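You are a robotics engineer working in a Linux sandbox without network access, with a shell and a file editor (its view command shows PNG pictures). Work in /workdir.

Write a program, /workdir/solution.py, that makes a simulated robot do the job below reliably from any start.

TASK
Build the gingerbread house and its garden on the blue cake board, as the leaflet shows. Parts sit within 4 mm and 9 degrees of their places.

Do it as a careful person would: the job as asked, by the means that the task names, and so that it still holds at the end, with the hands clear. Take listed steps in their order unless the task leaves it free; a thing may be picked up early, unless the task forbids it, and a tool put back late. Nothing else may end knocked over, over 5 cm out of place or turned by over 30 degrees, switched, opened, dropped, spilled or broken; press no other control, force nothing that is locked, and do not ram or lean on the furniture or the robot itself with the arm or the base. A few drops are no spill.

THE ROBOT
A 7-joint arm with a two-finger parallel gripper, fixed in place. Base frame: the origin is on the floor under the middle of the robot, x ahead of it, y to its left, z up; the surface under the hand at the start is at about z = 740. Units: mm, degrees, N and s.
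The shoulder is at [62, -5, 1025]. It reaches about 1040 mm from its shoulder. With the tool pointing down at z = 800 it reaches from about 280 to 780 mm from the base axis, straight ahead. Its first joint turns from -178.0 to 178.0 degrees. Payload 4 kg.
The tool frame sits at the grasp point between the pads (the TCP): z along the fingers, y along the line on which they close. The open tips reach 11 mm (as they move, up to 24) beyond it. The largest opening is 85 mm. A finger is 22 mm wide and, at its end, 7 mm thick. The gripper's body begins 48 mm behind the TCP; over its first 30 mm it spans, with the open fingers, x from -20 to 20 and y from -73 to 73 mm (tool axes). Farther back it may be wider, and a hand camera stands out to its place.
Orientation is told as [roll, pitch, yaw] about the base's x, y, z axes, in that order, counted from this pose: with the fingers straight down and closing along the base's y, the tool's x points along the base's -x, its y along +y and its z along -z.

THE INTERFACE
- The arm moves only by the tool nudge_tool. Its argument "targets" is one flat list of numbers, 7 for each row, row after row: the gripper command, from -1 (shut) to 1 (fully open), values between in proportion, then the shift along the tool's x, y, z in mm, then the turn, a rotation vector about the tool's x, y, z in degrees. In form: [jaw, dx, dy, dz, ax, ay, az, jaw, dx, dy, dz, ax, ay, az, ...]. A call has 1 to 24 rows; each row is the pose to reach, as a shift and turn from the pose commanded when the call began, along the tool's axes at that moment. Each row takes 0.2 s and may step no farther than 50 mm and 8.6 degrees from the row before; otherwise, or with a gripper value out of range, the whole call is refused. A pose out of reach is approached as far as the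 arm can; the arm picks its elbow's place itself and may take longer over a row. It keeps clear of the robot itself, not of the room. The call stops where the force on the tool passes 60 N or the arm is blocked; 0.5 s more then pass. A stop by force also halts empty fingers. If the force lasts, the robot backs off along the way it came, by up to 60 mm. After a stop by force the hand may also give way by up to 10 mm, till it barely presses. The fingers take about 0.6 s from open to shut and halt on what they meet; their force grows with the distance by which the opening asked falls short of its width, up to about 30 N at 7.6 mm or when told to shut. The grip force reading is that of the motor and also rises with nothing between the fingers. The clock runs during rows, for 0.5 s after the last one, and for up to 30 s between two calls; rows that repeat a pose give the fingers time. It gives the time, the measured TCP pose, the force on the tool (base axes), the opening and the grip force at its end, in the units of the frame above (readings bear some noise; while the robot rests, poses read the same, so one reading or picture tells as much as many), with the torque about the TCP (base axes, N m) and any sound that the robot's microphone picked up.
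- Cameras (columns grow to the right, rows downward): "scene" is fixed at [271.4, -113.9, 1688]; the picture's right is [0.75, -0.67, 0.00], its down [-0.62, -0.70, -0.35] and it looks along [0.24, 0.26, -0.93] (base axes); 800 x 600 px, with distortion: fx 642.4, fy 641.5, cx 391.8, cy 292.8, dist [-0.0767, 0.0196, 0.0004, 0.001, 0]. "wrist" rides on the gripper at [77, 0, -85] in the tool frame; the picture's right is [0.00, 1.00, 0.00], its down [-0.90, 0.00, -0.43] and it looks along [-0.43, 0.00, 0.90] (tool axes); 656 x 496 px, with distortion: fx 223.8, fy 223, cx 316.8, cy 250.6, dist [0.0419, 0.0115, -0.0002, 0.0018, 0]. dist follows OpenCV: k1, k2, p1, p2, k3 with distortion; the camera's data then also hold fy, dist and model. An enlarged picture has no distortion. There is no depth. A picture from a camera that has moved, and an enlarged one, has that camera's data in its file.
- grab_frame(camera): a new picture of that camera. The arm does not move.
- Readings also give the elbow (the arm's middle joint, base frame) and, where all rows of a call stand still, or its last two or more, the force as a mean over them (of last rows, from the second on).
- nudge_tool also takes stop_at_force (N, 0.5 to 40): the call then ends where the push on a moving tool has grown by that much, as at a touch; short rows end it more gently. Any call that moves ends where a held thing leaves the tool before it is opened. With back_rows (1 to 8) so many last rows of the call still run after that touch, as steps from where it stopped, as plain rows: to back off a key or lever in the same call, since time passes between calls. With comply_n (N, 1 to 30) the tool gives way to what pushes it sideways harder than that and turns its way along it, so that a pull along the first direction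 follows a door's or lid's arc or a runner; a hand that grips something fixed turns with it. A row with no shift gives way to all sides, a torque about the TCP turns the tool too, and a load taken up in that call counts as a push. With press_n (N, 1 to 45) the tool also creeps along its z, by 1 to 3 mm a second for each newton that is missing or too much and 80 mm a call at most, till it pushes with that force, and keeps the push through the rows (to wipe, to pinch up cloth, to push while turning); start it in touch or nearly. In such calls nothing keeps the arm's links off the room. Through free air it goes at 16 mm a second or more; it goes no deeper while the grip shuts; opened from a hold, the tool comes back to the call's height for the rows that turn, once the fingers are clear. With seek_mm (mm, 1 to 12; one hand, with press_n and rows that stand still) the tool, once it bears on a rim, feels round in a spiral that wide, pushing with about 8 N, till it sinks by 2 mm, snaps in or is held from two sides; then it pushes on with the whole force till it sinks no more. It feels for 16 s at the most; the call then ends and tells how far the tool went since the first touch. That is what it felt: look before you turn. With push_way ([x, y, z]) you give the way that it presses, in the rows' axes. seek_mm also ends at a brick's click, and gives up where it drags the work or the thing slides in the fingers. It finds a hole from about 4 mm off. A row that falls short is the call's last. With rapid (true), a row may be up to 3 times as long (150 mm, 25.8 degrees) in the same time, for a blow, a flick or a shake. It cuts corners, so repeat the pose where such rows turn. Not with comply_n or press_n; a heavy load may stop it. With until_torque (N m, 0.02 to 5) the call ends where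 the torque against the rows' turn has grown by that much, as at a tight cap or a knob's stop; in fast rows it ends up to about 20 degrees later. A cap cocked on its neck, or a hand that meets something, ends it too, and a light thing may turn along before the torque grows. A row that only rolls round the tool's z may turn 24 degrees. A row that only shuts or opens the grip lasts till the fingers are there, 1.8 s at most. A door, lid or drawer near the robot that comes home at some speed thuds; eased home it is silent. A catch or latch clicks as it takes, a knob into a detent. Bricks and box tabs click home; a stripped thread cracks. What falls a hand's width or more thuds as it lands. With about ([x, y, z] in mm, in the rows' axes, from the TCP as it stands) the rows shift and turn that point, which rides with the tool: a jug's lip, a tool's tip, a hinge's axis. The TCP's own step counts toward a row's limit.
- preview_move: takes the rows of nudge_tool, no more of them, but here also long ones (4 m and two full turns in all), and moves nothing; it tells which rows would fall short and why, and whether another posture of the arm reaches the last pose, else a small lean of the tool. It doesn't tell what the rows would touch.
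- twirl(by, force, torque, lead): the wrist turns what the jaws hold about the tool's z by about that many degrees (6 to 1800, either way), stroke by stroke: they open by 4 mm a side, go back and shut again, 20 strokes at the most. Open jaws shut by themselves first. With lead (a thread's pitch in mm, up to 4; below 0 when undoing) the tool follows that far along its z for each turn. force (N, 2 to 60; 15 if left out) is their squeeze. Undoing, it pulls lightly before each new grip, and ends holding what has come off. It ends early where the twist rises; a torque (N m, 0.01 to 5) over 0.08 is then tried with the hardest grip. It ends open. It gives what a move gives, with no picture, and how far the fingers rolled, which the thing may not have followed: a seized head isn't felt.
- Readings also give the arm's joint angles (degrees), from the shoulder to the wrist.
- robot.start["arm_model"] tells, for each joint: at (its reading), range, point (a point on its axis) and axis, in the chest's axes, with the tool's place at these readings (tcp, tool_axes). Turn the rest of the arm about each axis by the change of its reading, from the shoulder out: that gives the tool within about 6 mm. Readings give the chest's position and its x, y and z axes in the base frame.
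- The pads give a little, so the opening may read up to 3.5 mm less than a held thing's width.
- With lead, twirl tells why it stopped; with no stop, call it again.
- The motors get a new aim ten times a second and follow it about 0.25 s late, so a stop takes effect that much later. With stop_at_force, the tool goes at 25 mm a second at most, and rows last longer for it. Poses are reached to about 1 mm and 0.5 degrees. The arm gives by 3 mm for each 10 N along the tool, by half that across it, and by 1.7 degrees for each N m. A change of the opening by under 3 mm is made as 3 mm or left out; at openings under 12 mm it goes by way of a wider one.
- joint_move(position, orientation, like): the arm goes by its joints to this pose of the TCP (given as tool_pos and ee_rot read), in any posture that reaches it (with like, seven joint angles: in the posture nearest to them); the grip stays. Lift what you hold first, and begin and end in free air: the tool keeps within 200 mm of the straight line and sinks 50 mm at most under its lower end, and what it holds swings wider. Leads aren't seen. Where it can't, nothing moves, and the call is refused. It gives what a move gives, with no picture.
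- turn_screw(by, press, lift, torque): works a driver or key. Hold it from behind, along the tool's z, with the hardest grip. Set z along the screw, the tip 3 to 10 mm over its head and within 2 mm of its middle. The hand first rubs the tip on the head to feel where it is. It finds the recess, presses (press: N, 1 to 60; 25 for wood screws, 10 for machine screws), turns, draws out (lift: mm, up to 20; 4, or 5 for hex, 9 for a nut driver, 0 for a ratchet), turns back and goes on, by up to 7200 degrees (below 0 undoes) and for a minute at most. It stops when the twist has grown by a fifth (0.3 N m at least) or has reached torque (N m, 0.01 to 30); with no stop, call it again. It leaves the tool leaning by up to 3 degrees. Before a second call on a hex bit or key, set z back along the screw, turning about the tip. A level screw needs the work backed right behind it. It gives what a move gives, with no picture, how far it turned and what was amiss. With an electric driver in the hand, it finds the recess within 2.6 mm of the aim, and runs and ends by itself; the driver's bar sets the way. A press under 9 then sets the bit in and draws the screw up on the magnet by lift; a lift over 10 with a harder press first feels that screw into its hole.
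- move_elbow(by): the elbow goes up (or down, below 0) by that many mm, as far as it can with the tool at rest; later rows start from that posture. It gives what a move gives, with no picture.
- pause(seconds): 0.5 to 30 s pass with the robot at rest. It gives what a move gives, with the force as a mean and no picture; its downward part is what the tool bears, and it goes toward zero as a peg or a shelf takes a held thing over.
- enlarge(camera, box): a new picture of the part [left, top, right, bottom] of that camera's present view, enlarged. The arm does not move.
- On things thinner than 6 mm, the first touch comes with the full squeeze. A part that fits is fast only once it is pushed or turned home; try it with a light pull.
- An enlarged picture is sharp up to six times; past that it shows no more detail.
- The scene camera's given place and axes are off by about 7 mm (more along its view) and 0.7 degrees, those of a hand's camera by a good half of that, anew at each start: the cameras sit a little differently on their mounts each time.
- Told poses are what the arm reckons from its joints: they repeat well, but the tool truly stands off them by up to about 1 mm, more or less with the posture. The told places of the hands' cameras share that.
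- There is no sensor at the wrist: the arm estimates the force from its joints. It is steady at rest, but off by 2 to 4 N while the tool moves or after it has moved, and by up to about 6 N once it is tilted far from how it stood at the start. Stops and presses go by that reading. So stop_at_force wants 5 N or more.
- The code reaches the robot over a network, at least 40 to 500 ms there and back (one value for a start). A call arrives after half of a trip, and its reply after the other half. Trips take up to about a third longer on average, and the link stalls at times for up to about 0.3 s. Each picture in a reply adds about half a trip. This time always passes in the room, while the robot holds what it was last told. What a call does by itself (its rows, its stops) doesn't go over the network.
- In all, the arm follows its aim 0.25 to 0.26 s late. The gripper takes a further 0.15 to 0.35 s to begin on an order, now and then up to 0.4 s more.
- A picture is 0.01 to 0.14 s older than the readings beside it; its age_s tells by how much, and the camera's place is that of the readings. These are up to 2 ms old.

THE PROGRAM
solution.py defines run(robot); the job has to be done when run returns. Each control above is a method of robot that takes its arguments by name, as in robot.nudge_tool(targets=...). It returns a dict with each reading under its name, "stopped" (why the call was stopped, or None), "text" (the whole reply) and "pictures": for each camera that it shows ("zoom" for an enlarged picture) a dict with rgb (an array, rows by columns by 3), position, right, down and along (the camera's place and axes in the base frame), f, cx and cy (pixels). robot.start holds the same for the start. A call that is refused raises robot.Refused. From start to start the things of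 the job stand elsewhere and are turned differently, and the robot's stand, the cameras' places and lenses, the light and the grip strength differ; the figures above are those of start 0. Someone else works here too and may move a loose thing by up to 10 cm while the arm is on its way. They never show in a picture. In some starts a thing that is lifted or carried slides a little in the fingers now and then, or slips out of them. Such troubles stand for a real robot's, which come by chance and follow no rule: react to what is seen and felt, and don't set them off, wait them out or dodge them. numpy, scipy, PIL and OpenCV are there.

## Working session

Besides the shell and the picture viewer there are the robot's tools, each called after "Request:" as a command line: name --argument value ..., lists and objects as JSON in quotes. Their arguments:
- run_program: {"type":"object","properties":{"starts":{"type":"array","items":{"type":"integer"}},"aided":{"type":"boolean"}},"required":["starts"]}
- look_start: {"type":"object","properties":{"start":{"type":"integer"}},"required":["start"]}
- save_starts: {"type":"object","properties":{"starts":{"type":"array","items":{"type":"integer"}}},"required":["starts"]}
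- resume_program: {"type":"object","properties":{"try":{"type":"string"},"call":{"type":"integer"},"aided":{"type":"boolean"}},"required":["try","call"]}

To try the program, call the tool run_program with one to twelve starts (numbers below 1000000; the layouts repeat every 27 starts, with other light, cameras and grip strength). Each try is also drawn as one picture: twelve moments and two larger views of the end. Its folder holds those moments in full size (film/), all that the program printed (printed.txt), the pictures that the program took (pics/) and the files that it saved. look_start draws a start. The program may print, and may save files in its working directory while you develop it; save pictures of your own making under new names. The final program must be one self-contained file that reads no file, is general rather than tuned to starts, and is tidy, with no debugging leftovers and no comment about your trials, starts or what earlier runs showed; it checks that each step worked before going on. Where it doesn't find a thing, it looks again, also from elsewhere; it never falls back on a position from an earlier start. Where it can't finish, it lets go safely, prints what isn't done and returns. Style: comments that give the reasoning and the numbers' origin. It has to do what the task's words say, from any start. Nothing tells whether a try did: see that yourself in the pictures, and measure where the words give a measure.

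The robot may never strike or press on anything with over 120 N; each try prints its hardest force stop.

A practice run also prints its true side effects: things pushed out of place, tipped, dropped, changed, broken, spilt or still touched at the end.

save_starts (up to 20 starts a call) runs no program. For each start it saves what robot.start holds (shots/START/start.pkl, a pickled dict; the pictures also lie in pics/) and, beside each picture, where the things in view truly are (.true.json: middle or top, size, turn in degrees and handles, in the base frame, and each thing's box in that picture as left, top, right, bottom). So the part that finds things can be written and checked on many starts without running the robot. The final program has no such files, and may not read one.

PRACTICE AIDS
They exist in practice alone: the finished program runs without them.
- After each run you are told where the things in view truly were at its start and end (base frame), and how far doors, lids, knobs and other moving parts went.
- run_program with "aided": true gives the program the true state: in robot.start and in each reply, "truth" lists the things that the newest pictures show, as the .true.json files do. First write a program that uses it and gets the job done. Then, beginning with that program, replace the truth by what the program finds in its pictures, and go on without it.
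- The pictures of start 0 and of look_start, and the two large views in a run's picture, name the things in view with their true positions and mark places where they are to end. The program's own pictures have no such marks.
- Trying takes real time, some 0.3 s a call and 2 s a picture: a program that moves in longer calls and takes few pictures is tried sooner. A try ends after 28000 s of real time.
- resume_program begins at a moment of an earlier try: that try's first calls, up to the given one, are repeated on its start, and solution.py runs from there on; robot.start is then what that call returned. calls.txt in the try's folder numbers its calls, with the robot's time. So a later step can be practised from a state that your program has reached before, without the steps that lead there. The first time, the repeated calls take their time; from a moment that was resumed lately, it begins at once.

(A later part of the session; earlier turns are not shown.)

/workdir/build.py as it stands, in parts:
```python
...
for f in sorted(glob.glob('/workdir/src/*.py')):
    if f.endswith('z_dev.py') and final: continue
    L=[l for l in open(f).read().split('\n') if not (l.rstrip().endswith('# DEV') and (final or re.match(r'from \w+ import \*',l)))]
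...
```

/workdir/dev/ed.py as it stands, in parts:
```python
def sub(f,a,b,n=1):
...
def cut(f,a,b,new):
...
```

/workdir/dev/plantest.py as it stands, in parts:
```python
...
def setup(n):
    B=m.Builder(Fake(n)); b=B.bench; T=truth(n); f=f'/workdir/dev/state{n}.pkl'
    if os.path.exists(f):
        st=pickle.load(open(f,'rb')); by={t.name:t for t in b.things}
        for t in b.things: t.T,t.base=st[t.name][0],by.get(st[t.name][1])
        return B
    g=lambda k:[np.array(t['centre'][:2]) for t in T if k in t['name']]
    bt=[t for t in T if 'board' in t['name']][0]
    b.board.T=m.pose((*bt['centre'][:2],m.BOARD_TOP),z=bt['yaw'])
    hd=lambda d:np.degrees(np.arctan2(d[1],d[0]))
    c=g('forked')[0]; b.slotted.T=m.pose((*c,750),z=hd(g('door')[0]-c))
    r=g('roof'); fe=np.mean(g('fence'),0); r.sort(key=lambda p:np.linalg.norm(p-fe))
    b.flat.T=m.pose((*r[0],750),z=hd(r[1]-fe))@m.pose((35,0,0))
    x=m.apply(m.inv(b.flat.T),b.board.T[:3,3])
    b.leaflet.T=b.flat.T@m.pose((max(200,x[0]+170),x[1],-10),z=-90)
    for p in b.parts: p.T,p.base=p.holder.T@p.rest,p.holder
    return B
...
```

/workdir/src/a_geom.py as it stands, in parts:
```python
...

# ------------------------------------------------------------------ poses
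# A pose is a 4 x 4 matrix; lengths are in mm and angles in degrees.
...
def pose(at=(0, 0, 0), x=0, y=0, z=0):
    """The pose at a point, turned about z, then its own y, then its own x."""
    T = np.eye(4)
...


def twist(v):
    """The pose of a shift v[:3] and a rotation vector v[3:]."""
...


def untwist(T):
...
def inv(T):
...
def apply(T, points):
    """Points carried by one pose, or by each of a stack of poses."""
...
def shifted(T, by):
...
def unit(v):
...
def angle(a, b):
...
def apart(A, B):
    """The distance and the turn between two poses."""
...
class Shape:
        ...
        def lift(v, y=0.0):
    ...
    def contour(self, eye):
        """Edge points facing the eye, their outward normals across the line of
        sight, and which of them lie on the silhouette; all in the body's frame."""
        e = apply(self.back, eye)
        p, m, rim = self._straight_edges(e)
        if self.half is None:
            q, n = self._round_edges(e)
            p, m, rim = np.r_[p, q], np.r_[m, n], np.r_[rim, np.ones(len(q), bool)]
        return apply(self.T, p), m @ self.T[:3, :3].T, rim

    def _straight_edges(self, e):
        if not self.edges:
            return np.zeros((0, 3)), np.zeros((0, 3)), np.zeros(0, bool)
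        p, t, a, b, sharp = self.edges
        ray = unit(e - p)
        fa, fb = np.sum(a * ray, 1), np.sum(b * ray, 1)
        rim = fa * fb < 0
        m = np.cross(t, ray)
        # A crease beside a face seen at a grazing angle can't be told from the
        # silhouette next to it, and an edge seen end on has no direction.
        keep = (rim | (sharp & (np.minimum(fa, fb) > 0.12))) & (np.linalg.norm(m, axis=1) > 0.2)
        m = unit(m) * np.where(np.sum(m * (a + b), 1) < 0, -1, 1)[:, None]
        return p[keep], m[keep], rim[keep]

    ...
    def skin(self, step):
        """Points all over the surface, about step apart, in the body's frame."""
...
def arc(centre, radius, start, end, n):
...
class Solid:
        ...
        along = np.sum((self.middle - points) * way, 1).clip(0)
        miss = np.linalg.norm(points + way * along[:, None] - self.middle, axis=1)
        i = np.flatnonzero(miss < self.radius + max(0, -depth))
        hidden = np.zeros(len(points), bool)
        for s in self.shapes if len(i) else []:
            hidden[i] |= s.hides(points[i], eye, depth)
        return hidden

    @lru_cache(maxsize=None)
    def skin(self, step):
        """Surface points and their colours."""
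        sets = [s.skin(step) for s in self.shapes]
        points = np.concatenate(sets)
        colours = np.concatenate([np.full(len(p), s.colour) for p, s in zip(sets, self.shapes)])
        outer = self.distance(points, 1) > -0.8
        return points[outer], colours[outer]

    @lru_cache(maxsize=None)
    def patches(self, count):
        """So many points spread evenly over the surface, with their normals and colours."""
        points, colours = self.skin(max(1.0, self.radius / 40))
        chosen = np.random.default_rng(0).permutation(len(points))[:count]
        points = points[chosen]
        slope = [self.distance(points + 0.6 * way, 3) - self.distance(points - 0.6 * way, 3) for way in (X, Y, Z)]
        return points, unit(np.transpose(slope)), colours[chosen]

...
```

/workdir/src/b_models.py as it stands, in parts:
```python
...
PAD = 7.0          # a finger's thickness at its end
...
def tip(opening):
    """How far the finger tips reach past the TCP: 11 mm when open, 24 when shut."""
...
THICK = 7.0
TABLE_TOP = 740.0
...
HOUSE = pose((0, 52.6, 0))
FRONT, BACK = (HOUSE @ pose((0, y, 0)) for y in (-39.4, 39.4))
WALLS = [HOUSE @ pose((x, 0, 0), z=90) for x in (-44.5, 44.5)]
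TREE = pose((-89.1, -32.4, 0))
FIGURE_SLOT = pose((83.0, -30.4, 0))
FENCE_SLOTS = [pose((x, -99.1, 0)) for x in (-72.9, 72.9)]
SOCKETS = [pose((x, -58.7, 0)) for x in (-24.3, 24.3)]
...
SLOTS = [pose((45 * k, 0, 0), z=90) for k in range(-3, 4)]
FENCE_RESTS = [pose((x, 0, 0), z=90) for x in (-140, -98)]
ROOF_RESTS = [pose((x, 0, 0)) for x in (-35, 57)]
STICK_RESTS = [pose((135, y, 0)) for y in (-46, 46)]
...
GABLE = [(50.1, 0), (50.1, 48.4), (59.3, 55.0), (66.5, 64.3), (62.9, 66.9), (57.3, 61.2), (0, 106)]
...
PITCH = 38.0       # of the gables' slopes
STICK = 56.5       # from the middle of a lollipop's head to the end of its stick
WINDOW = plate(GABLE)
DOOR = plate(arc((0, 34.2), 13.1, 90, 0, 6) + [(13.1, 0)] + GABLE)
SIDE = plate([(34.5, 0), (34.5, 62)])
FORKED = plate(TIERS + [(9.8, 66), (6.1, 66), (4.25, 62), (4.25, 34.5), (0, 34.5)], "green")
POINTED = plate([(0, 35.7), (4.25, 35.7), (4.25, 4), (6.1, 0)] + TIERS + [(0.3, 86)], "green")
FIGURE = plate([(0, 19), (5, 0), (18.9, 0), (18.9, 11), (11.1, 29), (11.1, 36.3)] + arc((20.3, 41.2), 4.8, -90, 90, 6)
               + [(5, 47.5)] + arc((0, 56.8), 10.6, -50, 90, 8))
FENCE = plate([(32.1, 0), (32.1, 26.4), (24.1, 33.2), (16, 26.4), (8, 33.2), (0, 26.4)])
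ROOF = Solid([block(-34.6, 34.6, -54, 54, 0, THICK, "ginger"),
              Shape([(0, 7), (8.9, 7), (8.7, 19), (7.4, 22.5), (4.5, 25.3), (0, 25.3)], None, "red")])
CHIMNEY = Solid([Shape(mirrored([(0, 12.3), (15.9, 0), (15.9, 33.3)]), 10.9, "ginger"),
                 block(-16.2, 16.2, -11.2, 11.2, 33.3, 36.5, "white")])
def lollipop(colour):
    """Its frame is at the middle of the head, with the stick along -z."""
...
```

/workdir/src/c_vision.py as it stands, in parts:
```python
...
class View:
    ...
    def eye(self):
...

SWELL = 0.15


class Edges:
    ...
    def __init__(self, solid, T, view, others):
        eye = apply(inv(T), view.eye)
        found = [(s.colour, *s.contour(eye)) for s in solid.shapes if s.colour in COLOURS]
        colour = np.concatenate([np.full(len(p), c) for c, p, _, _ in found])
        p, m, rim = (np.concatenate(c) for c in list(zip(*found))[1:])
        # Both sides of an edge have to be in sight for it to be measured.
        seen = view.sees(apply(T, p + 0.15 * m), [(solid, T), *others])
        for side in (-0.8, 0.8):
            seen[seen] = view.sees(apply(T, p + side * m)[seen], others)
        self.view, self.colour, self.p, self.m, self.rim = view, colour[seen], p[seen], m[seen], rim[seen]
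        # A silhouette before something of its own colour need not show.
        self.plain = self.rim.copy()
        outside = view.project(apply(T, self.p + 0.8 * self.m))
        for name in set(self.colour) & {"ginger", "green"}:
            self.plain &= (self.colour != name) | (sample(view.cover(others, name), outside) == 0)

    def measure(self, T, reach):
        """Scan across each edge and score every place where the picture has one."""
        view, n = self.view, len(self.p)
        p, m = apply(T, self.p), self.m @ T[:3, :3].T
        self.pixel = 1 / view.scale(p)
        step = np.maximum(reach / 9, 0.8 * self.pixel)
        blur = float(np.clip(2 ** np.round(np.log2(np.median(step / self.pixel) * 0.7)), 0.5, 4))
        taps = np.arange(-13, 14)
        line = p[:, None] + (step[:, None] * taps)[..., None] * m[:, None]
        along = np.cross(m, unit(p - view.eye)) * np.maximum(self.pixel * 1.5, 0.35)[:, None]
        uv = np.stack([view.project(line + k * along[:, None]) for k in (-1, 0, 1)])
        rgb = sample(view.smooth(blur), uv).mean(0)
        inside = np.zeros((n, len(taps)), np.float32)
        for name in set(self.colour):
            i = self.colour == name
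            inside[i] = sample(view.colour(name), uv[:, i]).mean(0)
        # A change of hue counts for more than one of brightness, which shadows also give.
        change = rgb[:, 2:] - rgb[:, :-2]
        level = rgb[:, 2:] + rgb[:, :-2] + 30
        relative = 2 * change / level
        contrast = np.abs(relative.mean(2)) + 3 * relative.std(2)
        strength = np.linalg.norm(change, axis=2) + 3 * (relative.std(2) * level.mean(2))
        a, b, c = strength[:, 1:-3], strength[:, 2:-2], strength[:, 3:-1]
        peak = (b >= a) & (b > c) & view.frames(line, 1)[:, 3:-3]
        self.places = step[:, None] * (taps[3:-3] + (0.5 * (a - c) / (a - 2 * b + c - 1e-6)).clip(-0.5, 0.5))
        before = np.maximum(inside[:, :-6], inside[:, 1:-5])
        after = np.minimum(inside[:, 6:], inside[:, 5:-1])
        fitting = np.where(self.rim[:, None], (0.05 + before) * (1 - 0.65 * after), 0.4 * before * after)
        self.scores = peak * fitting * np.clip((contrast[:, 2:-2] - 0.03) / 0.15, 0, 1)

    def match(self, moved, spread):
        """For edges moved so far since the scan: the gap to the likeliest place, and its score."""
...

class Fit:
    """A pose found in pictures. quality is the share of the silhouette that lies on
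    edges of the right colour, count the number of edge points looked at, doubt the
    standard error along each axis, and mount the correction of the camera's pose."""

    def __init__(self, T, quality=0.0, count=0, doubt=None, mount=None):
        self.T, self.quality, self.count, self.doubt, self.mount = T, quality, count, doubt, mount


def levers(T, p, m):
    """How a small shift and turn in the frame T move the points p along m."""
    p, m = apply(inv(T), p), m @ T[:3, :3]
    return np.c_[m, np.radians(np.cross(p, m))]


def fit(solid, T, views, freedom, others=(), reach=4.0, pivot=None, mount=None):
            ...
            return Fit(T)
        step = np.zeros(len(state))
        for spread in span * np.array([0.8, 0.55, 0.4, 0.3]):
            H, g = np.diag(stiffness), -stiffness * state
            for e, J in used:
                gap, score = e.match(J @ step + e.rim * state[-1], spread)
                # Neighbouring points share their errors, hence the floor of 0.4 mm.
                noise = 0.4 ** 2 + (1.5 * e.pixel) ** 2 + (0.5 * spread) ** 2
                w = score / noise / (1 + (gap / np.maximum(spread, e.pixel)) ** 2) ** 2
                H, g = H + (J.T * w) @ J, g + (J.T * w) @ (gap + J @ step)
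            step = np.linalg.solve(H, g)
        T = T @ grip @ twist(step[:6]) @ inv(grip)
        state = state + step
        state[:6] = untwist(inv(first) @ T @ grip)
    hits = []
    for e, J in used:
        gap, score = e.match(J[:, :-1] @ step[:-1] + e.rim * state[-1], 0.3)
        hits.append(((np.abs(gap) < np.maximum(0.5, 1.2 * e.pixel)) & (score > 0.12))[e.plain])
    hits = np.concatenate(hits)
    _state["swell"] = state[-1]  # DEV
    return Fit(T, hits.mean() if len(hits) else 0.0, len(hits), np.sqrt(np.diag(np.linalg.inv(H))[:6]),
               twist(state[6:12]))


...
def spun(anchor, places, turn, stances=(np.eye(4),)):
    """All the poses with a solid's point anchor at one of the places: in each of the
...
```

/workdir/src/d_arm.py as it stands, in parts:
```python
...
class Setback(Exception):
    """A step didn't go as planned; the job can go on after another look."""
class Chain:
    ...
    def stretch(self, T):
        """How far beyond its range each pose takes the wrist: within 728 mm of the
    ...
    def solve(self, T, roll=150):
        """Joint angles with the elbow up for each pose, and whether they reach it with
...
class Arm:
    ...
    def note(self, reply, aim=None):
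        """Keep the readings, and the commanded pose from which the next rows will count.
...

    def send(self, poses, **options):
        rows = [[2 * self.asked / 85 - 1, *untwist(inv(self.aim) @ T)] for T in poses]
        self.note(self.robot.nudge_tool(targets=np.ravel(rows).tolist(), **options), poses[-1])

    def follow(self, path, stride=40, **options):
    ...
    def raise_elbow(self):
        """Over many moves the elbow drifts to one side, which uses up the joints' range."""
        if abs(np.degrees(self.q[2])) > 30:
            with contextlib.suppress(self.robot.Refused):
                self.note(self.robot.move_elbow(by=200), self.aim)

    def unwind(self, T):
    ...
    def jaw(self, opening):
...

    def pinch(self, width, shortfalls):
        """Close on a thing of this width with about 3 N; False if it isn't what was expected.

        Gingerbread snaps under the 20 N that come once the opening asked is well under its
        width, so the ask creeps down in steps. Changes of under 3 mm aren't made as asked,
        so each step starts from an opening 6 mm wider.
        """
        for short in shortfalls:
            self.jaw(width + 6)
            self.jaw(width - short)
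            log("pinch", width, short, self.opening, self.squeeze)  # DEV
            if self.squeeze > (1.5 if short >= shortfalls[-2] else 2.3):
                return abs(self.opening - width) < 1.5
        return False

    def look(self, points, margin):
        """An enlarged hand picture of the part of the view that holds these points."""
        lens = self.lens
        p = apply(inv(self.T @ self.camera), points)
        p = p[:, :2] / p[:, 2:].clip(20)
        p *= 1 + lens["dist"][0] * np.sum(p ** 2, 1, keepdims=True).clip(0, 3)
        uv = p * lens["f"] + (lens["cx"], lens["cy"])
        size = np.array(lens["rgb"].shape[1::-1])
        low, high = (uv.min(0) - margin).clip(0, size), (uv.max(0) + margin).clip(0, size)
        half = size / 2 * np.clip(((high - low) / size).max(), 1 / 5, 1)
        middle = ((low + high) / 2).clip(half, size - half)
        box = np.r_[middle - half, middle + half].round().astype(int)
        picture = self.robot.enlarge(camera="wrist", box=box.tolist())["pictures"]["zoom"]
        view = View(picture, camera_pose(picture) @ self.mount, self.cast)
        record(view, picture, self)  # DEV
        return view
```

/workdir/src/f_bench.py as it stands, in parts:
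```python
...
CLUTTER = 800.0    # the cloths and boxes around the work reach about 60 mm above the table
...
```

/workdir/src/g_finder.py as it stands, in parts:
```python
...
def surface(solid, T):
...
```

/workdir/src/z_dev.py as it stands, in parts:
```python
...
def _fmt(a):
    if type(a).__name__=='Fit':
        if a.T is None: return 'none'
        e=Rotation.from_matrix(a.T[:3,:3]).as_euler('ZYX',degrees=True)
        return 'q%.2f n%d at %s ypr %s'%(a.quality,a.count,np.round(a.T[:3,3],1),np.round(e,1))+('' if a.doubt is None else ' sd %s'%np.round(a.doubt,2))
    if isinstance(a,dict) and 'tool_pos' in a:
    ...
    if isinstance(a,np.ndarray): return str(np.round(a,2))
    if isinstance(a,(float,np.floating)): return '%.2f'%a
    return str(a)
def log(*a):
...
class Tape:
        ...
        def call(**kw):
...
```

View /tmp/m.jpg

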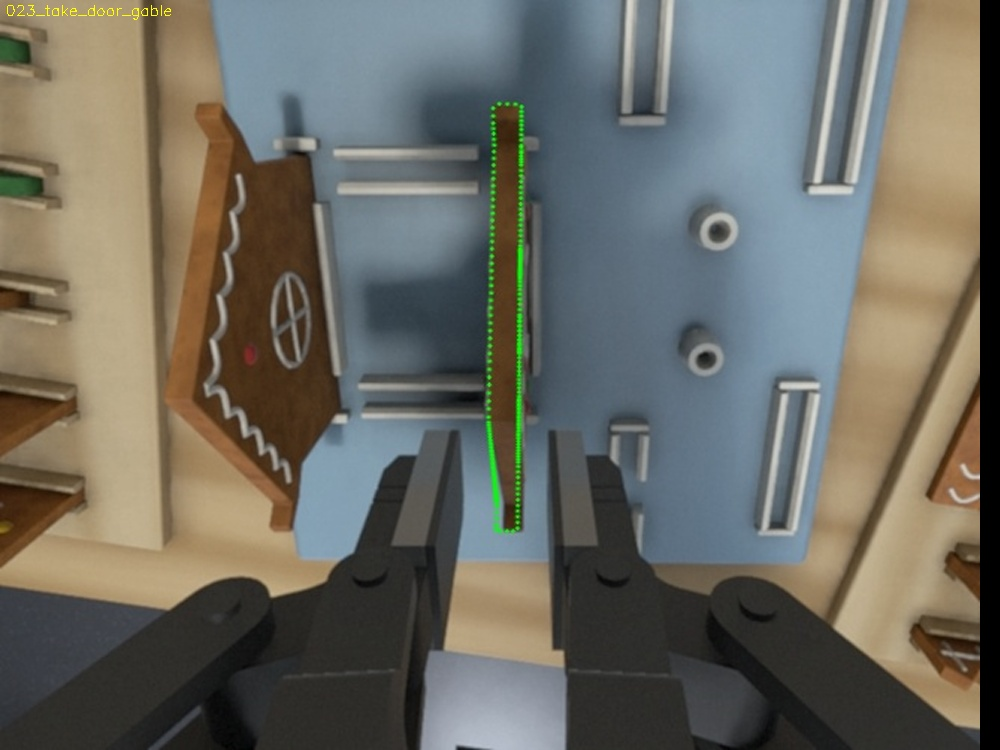

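```bash
cd /workdir && diff -rq src /tmp/src_new; diff -rq src bak/src_022; grep -n "drawn_in\|STEEPEST" src/*.py
```

```text
Files src/d_arm.py and bak/src_022/d_arm.py differ
Files src/e_parts.py and bak/src_022/e_parts.py differ
Files src/h_planner.py and bak/src_022/h_planner.py differ
src/d_arm.py:49:    def drawn_in(self, T):
src/h_planner.py:6:STEEPEST = 67                   # beyond this tilt the wrist would come down on the table
src/h_planner.py:29:        cost = np.where(tilt < STEEPEST, (tilt / 50) ** 2 + ((glance - 35).clip(0) / 25) ** 2, np.inf)
src/h_planner.py:72:            if angle((ends @ grip.T)[:, :3, 2], -Z).min() >= STEEPEST:
```

```bash
cd /workdir && python - <<'E'
import sys; sys.path.insert(0,'/workdir/dev')
from ed import *
# ---------------- edges weighted by foreshortening and light
sub('a_geom.py','''        """Edge points facing the eye, their outward normals across the line of
        sight, and which of them lie on the silhouette; all in the body's frame."""''','''        """Edge points facing the eye, their outward normals across the line of sight, and
        which of them lie on the silhouette; all in the body's frame. The normals are
        shortened as much as the edges are by the view."""''')
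sub('a_geom.py','m = unit(m) * np.where(','m = m * np.where(')
sub('c_vision.py','''        p, m, rim = (np.concatenate(c) for c in list(zip(*found))[1:])
''','''        p, m, rim = (np.concatenate(c) for c in list(zip(*found))[1:])
        length, m = np.linalg.norm(m, axis=1), unit(m)
''')
sub('c_vision.py','''        # A silhouette before something''','''        self.length = length[seen]
        # A silhouette before something''')
sub('c_vision.py','''        relative = 2 * change / level
''','''        relative = 2 * change / level
        # In deep shade the grain and its smoothing blur the edges, so these count for less.
        self.weight = self.length * (rgb[:, 10:17].max((1, 2)) / 80).clip(0.2, 1) ** 2
''')
sub('c_vision.py','w = score / noise /','w = e.weight * score / noise /')
cut('c_vision.py','class Fit:','def levers','''class Fit:
    """A pose found in pictures. quality is the share of the silhouette that lies on edges
    of the right colour, weakest the least such share on any of its sides, count the number
    of edge points looked at, and mount the correction of the camera's pose."""

    def __init__(self, T, quality=0.0, weakest=0.0, count=0, mount=None):
        self.T, self.quality, self.weakest, self.count, self.mount = T, quality, weakest, count, mount


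''')
cut('c_vision.py','    hits = []\n','# ---------------------------------','''    tally = []
    for e, J in used:
        gap, score = e.match(J[:, :-1] @ step[:-1] + e.rim * state[-1], 0.3)
        hit = (np.abs(gap) < np.maximum(0.6, 1.2 * e.pixel)) & (score > 0.12)
        right, down = (e.m @ T[:3, :3].T @ e.view.T[:3, :2]).T
        side = np.round(np.arctan2(down, right) / (np.pi / 2)) % 4
        tally.append(np.c_[hit * e.weight, e.weight, side][e.plain])
    hits, weights, side = np.concatenate(tally).T
    sides = [hits[side == k].sum() / weights[side == k].sum() for k in range(4) if weights[side == k].sum() > 1.5]
    _state["swell"] = state[-1]  # DEV
    return Fit(T, hits.sum() / max(weights.sum(), 1), min(sides, default=0), weights.sum(), twist(state[6:12]))


''')
sub('c_vision.py','SWELL = 0.15\n','SWELL = 0.15       # mm by which blur may move a whole silhouette in or out\n')
sub('z_dev.py',"""'q%.2f n%d at %s ypr %s'%(a.quality,a.count,np.round(a.T[:3,3],1),np.round(e,1))+('' if a.doubt is None else ' sd %s'%np.round(a.doubt,2))""","""'q%.2f/%.2f n%d at %s ypr %s'%(a.quality,a.weakest,a.count,np.round(a.T[:3,3],1),np.round(e,1))""")

# ---------------- arm
sub('d_arm.py','''    def send(self, poses, **options):
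        rows = [[2 * self.asked / 85 - 1, *untwist(inv(self.aim) @ T)] for T in poses]
        self.note(self.robot.nudge_tool(targets=np.ravel(rows).tolist(), **options), poses[-1])
''','''    def call(self, control, **arguments):
        try:
            return getattr(self.robot, control)(**arguments)
        except self.robot.Refused as refusal:
            raise Setback(f"{control} was refused: {refusal}") from refusal

    def send(self, poses, **options):
        rows = [[2 * self.asked / 85 - 1, *untwist(inv(self.aim) @ T)] for T in poses]
        self.note(self.call("nudge_tool", targets=np.ravel(rows).tolist(), **options), poses[-1])
''')
sub('d_arm.py','''            with contextlib.suppress(self.robot.Refused):
                self.note(self.robot.move_elbow(by=200), self.aim)''','''            with contextlib.suppress(Setback):
                self.note(self.call("move_elbow", by=200), self.aim)''')
sub('d_arm.py','''            with contextlib.suppress(self.robot.Refused):
                self.note(self.robot.joint_move(position=T[:3, 3].tolist(), orientation=angles.tolist(),
                                                like=np.degrees(plain[1]).tolist()))''','''            with contextlib.suppress(Setback):
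                self.note(self.call("joint_move", position=T[:3, 3].tolist(), orientation=angles.tolist(),
                                    like=np.degrees(plain[1]).tolist()))''')
sub('d_arm.py','self.robot.enlarge(camera="wrist"','self.call("enlarge", camera="wrist"')
cut('d_arm.py','    def pinch(self','    def look(self','''    def pinch(self, width, shortfalls):
        """Close on a thing of this width with about 3 N; False if it isn't what was expected.

        Gingerbread snaps under the 20 N that come once the opening asked is over a millimetre
        under its width, so the ask creeps down in steps. Changes of under 3 mm aren't made
        as asked, so each step starts from an opening 6 mm wider.
        """
        for short in shortfalls:
            self.jaw(width + 6)
            self.jaw(width - short)
            log("pinch", width, short, self.opening, self.squeeze)  # DEV
            if self.squeeze > (1.5 if short >= shortfalls[-2] else 2.3):
                return abs(self.opening - width) < 1.5 and self.squeeze < 20
            # A plate that stands askew to the pads is in effect thicker, and the next step would snap it.
            if width == THICK and self.squeeze > 0.5 and self.opening > width + 0.4 and short > 0.5:
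                return False
        return False

''')
E
cat > src/e_parts.py <<'E'
from d_arm import *  # DEV

# ------------------------------------------------------------------ the parts and the ways to hold them

# What the pads close on. steps tells by how much the opening asked falls short of the width,
# one try after the other: the pads' give keeps the force near 3 N from about 0.7 mm to 1.3 mm
# on a plate, and to 1.8 mm on thicker things. play is how far the part may turn in the fingers
# about the tool's x, y and z.
Contact = collections.namedtuple("Contact", "steps play")
FACES = Contact((0.1, 0.4, 0.55, 0.7, 0.85, 1.0, 1.15), (0.3, 2, 0.3))
ENDS = Contact((0.0, 0.4, 0.8, 1.1, 1.4, 1.7, 2.0, 2.3, 2.6), (1, 4, 1))
BLOCK = Contact((1.0, 1.3, 1.6, 1.9, 2.2), (0.5, 3, 0.5))
KNOB = Contact(BLOCK.steps, (1, 3, 3))
BALL = Contact((2.0, 2.5, 3.0), (3, 4, 3))      # boiled sugar takes a firmer grip


class Grip:
    """The tool's pose in a part's frame, the width between the pads, and how much to avoid it."""

    def __init__(self, T, width, contact, cost, touch, spare):
        self.T, self.width, self.contact, self.cost = T, width, contact, cost
        self.wide = min(85, round(width + spare))     # the opening on the way in and out
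        self.pivot = shifted(np.eye(4), touch)        # the middle of the contact, in the tool frame


def grips(point, closing, width, contact, tilts, bites, offsets=(0,), cost=0.0, way=-Z, spare=11):
    """Grips on a point, closing along an axis. The tool comes along way, tilted about that
    axis; its tips reach bite past the point, with the pads shifted sideways by offset."""
    found = []
    for y, tilt in itertools.product((closing, -closing), tilts):
        z = np.cos(np.radians(tilt)) * way + np.sin(np.radians(tilt)) * np.cross(y, way)
        axes = np.c_[np.cross(y, z), y, z]
        for bite, offset in itertools.product(bites, offsets):
            T, touch = np.eye(4), np.array([-offset, 0, tip(width) - bite])
            T[:3, :3], T[:3, 3] = axes, point - axes @ touch
            extra = (min(abs(tilt), 70) / 60) ** 2 + 0.3 * (bites[0] - bite) + 0.1 * abs(offset)
            found.append(Grip(T, width, contact, cost + extra, touch, spare))
    return found


def level_axes(step):
    return [pose(z=yaw)[:3, 0] for yaw in range(0, 180, step)]


def either_way(*tilts):
    return sorted({*tilts, *(-t for t in tilts)})


class Kind:
    """What like parts share.

    stances are the ways it can rest on a level surface (poses over that surface), flips the
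    turns that leave it looking the same, and stages the heights over its place at which it
    is looked at on the way down.
    """

    def __init__(self, solid, ways_to_hold, stances, stages, turn=180):
        self.solid, self.grips, self.stances, self.stages = solid, ways_to_hold, stances, stages
        self.colour = solid.shapes[0].colour
        self.flips = np.array([pose(z=yaw) for yaw in range(0, 360, turn)])
        self.round, self.flat = turn < 90, solid.high[1] < THICK

    def plain(self, T):
        """The same pose, but for a round part turned about its stick till its y is level."""
        return T @ pose(z=np.degrees(np.arctan2(T[2, 1], T[2, 0]))) if self.round else T

    def error(self, T, goal):
        """The distance and the turn from a pose to a goal, whichever way round the part is."""
        distance = np.linalg.norm(apply(T, self.solid.middle) - apply(goal, self.solid.middle))
        if self.round:
            return distance, angle(T[:3, 2], goal[:3, 2])
        return distance, min(apart(T, goal @ flip)[1] for flip in self.flips)


def plate_kind(solid, height, bites, across=None, stages=(28, 15)):
    """A plate is held by its faces at this height. Where that can't be done, it is held by
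    its ends: across gives the height and the width there. The last stage clears the rails
    (9.5 mm high) or the parts between which it goes down."""
    held = grips(height * Z, Y, THICK, FACES, either_way(0, 15, 30, 45, 55, 65), bites)
    if across:
        # Lying, it is only 7 mm high: slanted pads take it with their lower corners.
        ends = (across[0] * Z, X, across[1], ENDS)
        held += grips(*ends, either_way(0, 12, 24), [7, 5], cost=2.5)
        held += grips(*ends, either_way(35, 45, 55), [3, 2], [-8, 8], cost=2.5)
        held += grips(*ends, either_way(90), [1.8], cost=2.5)
    return Kind(solid, held, [np.eye(4), pose((0, 0, THICK / 2), x=90)], stages)


@lru_cache(maxsize=None)
def head_grips():
    """A lollipop's head can be held from any side but the stick's; in a tight spot, with
    the pads off its middle and only 3 mm to spare on each side."""
    held = [g for axis in level_axes(15) for g in grips(0 * Z, axis, 22, BALL, [0], [8])]
    for lean, around, roll in itertools.product((20, 35, 50, 80, 110), range(0, 360, 30), range(0, 180, 15)):
        _, closing, back = (pose(y=lean, z=around) @ pose(z=roll))[:3, :3].T
        head, cost = (0 * Z, closing, 22, BALL, [0]), (min(lean, 50) / 60) ** 2
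        held += grips(*head, [8, 5], cost=cost, way=-back)
        held += grips(*head, [5], [0, -6, 6], cost + 2, -back, spare=6)
    return held


def lollipop_kind(colour):
    # Lying, it rests on its head and on the end of its stick.
    stances = [pose((0, 0, 11), y=90 - np.degrees(np.arcsin(9 / STICK)))]
    return Kind(lollipop(colour), head_grips(), stances, [34, 21], turn=15)


def chimney_kind():
    ways = (BLOCK, either_way(0, 20, 35, 45, 55, 70, 90, 135, 180), [8, 5], [0, -5, 5])
    held = grips(23 * Z, Y, 22, *ways) + grips(23 * Z, X, 32, *ways, cost=0.5)
    stances = [np.eye(4), pose((0, 0, 11), x=90), pose((0, 0, 16), y=90), pose((0, 0, 36.5), x=180)]
    return Kind(CHIMNEY, held, stances, [28, 15])


def roof_kind():
    ways = (KNOB, either_way(0, 15, 30), [7.5, 5.5, 3.5])
    return Kind(ROOF, [g for axis in level_axes(30) for g in grips(17 * Z, axis, 17.7, *ways)], [np.eye(4)], [26, 13])


def cornerwise(half, play):
    """The two ways for a foot of this half width to pass the stop blocks (7.7 mm high) at the
    ends of its slot: first with one corner, 3 mm under their tops, and then with the other.
    Each corner goes by while the plate is shifted away from its block, which nearly doubles the play."""
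    ways = []
    for side in (-1, 1):
        slope, shift = side * np.degrees(np.arcsin(2.75 / half)), 0.8 * side * play
        first, second = pose((-shift, 0, 7.5), y=slope), pose((shift, 0, 7.5), y=slope)
        ways.append([shifted(first, 6 * Z), first, first, second, second, pose((shift, 0, 3.5)), pose(3 * Z)])
    return ways


# A side piece has only 1.4 mm to spare at each gable, and a corner that caught on one would
# lever it over. Turned by 28 degrees it has 3.8 mm. It is turned back once it is 10 mm down
# between them, where a touch only nudges them apart.
SIDELONG = [[pose(83 * Z, z=turn), pose(52 * Z, z=turn), pose(52 * Z), pose(49 * Z)] for turn in (-28, 28)]


class Thing:
    """A solid with its pose, once found, and the thing that it rests on and moves with."""

    def __init__(self, name, solid):
        self.name, self.solid, self.T, self.base = name, solid, None, None


class Part(Thing):
    """goal is its place on the board, and entries are the ways into that place, if it isn't
    straight down. It comes packed at rest on its holder. guides are the parts that it has to
    fit, follows tells along which of the board's axes, and last is where it was before it was missed."""

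    def __init__(self, name, kind, goal, holder, rest, entries=()):
        super().__init__(name, kind.solid)
        self.kind, self.goal, self.holder, self.rest, self.entries = kind, goal, holder, rest, entries
        self.guides, self.follows, self.last = [], None, None


def kit(slotted, flat):
    """The parts in the leaflet's order."""
    window, door = (plate_kind(solid, 89, [12, 9]) for solid in (WINDOW, DOOR))
    side, roof = plate_kind(SIDE, 52, [11, 8], (31, 69), [98, 85]), roof_kind()
    forked = plate_kind(FORKED, 53, [11, 8], (28.4, 48.6))
    # The pads must stay above the forked half's prongs, which reach 66 mm.
    pointed = plate_kind(POINTED, 75, [6.5, 4], (28.4, 48.6), [80, 41])
    figure, fence = plate_kind(FIGURE, 54, [11, 8], (41.2, 50.2)), plate_kind(FENCE, 22, [8, 6], (19, 64.2))
    # A roof lies on the slopes with its lower edge 1.2 mm short of the gables' hooks.
    eave = pose((GABLE[5][0], 0, GABLE[5][1]), y=PITCH) @ pose((-34.6 - 1.2, 0, 0))
    # The chimney's notch sits where the roofs' upper faces would meet.
    ridge = GABLE[6][1] + THICK / np.cos(np.radians(PITCH)) - 12.3
    head = pose((0, 0, STICK))
    parts = [
        Part("window gable", window, BACK, slotted, SLOTS[5], cornerwise(50.1, 2.6)),
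        Part("door gable", door, FRONT, slotted, SLOTS[6], cornerwise(50.1, 2.6)),
        Part("left side piece", side, WALLS[0], slotted, SLOTS[0], SIDELONG),
        Part("right side piece", side, WALLS[1], slotted, SLOTS[1], SIDELONG),
        Part("left roof", roof, HOUSE @ pose(z=180) @ eave, flat, ROOF_RESTS[0]),
        Part("right roof", roof, HOUSE @ eave, flat, ROOF_RESTS[1]),
        Part("chimney", chimney_kind(), HOUSE @ pose((0, 0, ridge)), flat, pose((135, 0, 0), z=90)),
        Part("forked tree half", forked, TREE, slotted, SLOTS[3], cornerwise(29.1, 1.5)),
        Part("pointed tree half", pointed, TREE @ pose(z=90), slotted, SLOTS[4]),
        Part("red lollipop", lollipop_kind("red"), SOCKETS[0] @ head, flat, STICK_RESTS[0] @ head),
        Part("yellow lollipop", lollipop_kind("yellow"), SOCKETS[1] @ head, flat, STICK_RESTS[1] @ head),
        Part("figure", figure, FIGURE_SLOT, slotted, SLOTS[2], cornerwise(18.9, 1.6)),
        Part("left fence", fence, FENCE_SLOTS[0], flat, FENCE_RESTS[0], cornerwise(32.1, 1.5)),
        Part("right fence", fence, FENCE_SLOTS[1], flat, FENCE_RESTS[1], cornerwise(32.1, 1.5)),
    ]
    for group, guides, follows in ((parts[2:4], parts[:2], Y), (parts[4:7], parts[:2], X), (parts[8:9], parts[7:8], X + Y)):
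        for part in group:
            part.guides, part.follows = guides, follows
    return parts
E
cat > src/h_planner.py <<'E'
from g_finder import *  # DEV

# ------------------------------------------------------------------ choosing how to hold a part

STANDOFF = pose((0, 0, -45))    # where the open hand waits, from the pose of a grip
STEEPEST = 67                   # beyond this tilt the wrist would come down on the table
REGRIP = 4                      # the cost of putting a part down for a new grip


def room(points, things):
    """How near each set of points comes to the table or the things, up to 5 mm."""
    gaps = [solid.distance(apply(inv(T), points), 5).min(-1) for solid, T in things]
    return np.min([points[..., 2].min(-1) - TABLE_TOP, *gaps], 0).clip(max=5)


def tightness(gap):
    """The cost of passing things by so many mm; poses are known to about one."""
    return np.where(gap > 1.2, ((5 - gap) / 2.5) ** 2, np.inf)


def lean(tools):
    return angle(tools[..., :3, 2], -Z)


class Move:
    """A grip, and where the part is to go with it: a pose in the frame of a base."""

    def __init__(self, grip, base, place):
        self.grip, self.base, self.place = grip, base, place


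class Planner:
    """Weighs the grips that suit both ends of a move. Costs are plain numbers, about 1
    for each thing that is rather awkward, and infinite for what can't be done."""

    def __init__(self, bench):
        self.bench, self.arm = bench, bench.arm
        self.failures = collections.Counter()

    def effort(self, tools, lift):
        """What it costs the arm to work at these poses, stand off from them and lift."""
        chain, tilt = self.arm.chain, lean(tools)
        # The camera should look down on the work, not along the table.
        glance = angle(apply(tools, [(0, 0, 40)])[:, 0] - (tools @ self.arm.camera)[:, :3, 3], -Z)
        cost = np.where(tilt < STEEPEST, (tilt / 50) ** 2 + ((glance - 35).clip(0) / 25) ** 2, np.inf)
        left = np.isfinite(cost)
        if left.any():
            poses = np.concatenate([shifted(tools[left], lift * Z), tools[left], tools[left] @ STANDOFF])
            q, reached = chain.solve(poses)
            bend, roll = np.degrees(q[:, 5:]).T
            # The arm is least exact when its elbow or its wrist is straight.
            strain = (1.5 + chain.stretch(poses) / 25).clip(0) ** 2 + (1.5 - np.abs(bend) / 12).clip(0) ** 2
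            cost[left] += np.where(reached, strain + (roll / 150) ** 6, np.inf).reshape(3, -1).mean(0)
        return cost

    def crowding(self, part, T, grip):
        """What it costs to have the hand so near to things, with the part at T: open on its
        way in and out, and shut on its way up and down."""
        bench, tool = self.bench, T @ grip.T
        others = bench.around(part)
        opened = [tool @ shifted(np.eye(4), share * STANDOFF[:3, 3]) for share in (0, 0.2, 0.45, 0.7, 1)]
        opened += [shifted(opened[-1], height * Z) for height in (20, 45, 80)]
        shut = [shifted(tool, height * Z) for height in (0, 10, 25, 50, 80)]
        hand = apply(np.array(opened), hand_points(grip.wide)).reshape(-1, 3)
        gap = min(room(hand, others + [(part.solid, T)]),
                  room(apply(np.array(shut), hand_points(round(grip.width))).reshape(-1, 3), others))
        # Off the board and the holders, nothing is known of what lies about.
        low = hand[(hand[:, 2] < CLUTTER) & (np.linalg.norm(hand - T[:3, 3], axis=1) > 50)]
        for slab in (bench.board, bench.slotted, bench.flat):
            low = low[np.any(np.abs(apply(inv(slab.T), low)[:, :2]) > slab.solid.high[:2] + 15, 1)]
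        return tightness(gap) + (CLUTTER - low[:, 2].min(initial=CLUTTER)) / 15

    def holds(self, part, T):
        """The ways to take a part that rests at T, best first: for each the least that it can
        cost, the grip, and a function that works out the full cost, which is slow."""
        ways = part.kind.grips
        ways = [g for g, tilt in zip(ways, lean(T @ np.array([g.T for g in ways]))) if tilt < STEEPEST]
        if not ways:
            return []
        # The finger tips alone rule out most grips in a tight spot. Shut, they may only touch the part.
        tools, own = T @ np.array([g.T for g in ways]), [(part.solid, T)]
        opened = apply(tools, [finger_tips(g.wide) for g in ways])
        shut = apply(np.array([g.T for g in ways]), [finger_tips(round(g.width)) for g in ways])
        tight = tightness(room(opened, self.bench.around(part) + own))
        tight[part.solid.distance(shut, 1).min(-1) < -1.2] = np.inf
        costs = np.array([g.cost + self.failures[part, g] for g in ways])
        best = np.argsort(costs + tight)[:500]
        costs[best] += self.effort(tools[best], 30)
        found = [(costs[i] + tight[i], ways[i], lru_cache(lambda i=i: costs[i] + self.crowding(part, T, ways[i])))
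                 for i in best if np.isfinite(costs[i] + tight[i])]
        return sorted(found, key=lambda hold: hold[0])

    def choose(self, part, holds, base, place, limit):
        """The cheapest (cost, move) under a limit that takes a part to a place with one of the holds."""
        places = place @ part.kind.flips
        ends, best = base.T @ places, (limit, None)
        # Each term can only add to the cost, so the slow ones are left out where it is too high already.
        for least, grip, full in holds:
            if least >= best[0] - 0.1:
                break
            if lean(ends @ grip.T).min() < STEEPEST and full() < best[0] - 0.1:
                costs = full() + self.effort(ends @ grip.T, part.kind.stages[0] + 5)
                for j in np.argsort(costs):
                    if costs[j] < best[0] - 0.1:
                        option = (costs[j] + self.crowding(part, ends[j], grip), Move(grip, base, places[j]))
                        best = min(best, option, key=lambda choice: choice[0])
        return best

    def stopovers(self, part):
        """Free places to put a part down, as (base, place): the holders' slots for a plate,
        and the middle of the flat holder in any stance in which the part doesn't topple."""
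        bench, kind = self.bench, part.kind
        places = [(bench.slotted, S) for S in SLOTS] + [(bench.flat, S) for S in FENCE_RESTS] if kind.flat else []
        for S in spun(part.solid.middle * [1, 1, 0], [(10, 0, 0)], 45, kind.stances[kind.flat:]):
            places.append((bench.flat, shifted(S, -apply(S, part.solid.skin(2)[0])[:, 2].min() * Z)))
        return [(base, S) for base, S in places if room(surface(part.solid, base.T @ S), bench.around(part, base)) > 4]

    def present_holds(self, part):
        return [(0.0, self.bench.grip, lambda: 0.0)] if self.bench.held else self.holds(part, part.T)

    def plan(self, part):
        """The next move for a part: to its place if one grip can do that, or else to a
        stopover from which another grip can."""
        board, holds = self.bench.board, self.present_holds(part)
        cost, move = self.choose(part, holds, board, part.goal, 40)
        for base, place in self.stopovers(part) if cost > 2 * REGRIP else []:
            there, first = self.choose(part, holds, base, place, cost - REGRIP)
            if first:
                onward = self.holds(part, base.T @ place)
                rest, second = self.choose(part, onward, board, part.goal, cost - REGRIP - there)
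                if second:
                    cost, move = there + REGRIP + rest, first
        if move is None:
            raise Setback("no grip can take it there")
        _state["cost"] = cost  # DEV
        log("plan", part.name, cost, move.base.name, "w", move.grip.width, "tilts", *[lean(T @ move.grip.T) for T in (part.T, move.base.T @ move.place)])  # DEV
        return move

    def aside(self, part):
        """The easiest move that takes a part out of the way."""
        holds, (cost, move) = self.present_holds(part), (40, None)
        for base, place in self.stopovers(part):
            cost, better = self.choose(part, holds, base, place, cost)
            move = better or move
        if move is None:
            raise Setback("there is nowhere to put it down")
        return move

    def entry(self, part, target):
        """The tool's poses along that way into the held part's place which suits the arm best."""
        bench, chain = self.bench, self.arm.chain

        def cost(tools):
            q, reached = chain.solve(tools, roll=165)
            hand = apply(tools, hand_points(round(bench.grip.width))).reshape(-1, 3)
            return not reached.all(), -min(room(hand, bench.around()), 3), np.abs(q[:, 5:] - [1.2, 0]).max(0).sum()

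        return min((target @ np.array(way) @ inv(bench.in_hand) for way in part.entries), key=cost, default=[])
E
python - <<'E'
import sys; sys.path.insert(0,'/workdir/dev')
from ed import *
sub('b_models.py','''@lru_cache(maxsize=None)
def hand_points''','''@lru_cache(maxsize=None)
def finger_tips(opening):
    """Points on the rims of the pads' ends."""
    rim = [*arc((7, -4), 4, 0, 90, 2), (3.5, 0), (0, 0), (11, -9), (11, -14), (11, -19)]
    return np.array([(sx * x, sy * (opening / 2 + y), tip(opening) + z)
                     for x, z in rim for y in (0, PAD / 2, PAD) for sx in (-1, 1) for sy in (-1, 1)])


@lru_cache(maxsize=None)
def hand_points''')
E
python dev/plantest.py 0 5 21 22 24 4
```

```text
Traceback (most recent call last):
  File "/workdir/dev/plantest.py", line 42, in <module>
    for n in [int(a) for a in sys.argv[1:] if a.isdigit()] or range(27): test(n,only)
                                                                         ~~~~^^^^^^^^
  File "/workdir/dev/plantest.py", line 32, in test
    mv=B.planner.plan(p); c=m._state['cost']
  File "/tmp/sol_4960.py", line 1814, in plan
    for base, place in self.stopovers(part) if cost > 2 * REGRIP else []:
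                       ~~~~~~~~~~~~~~^^^^^^
  File "/tmp/sol_4960.py", line 1802, in stopovers
    for S in spun(part.solid.middle * [1, 1, 0], [(10, 0, 0)], 45, kind.stances[kind.flat:]):
                                                                   ~~~~~~~~~~~~^^^^^^^^^^^^
TypeError: slice indices must be integers or None or have an __index__ method
```

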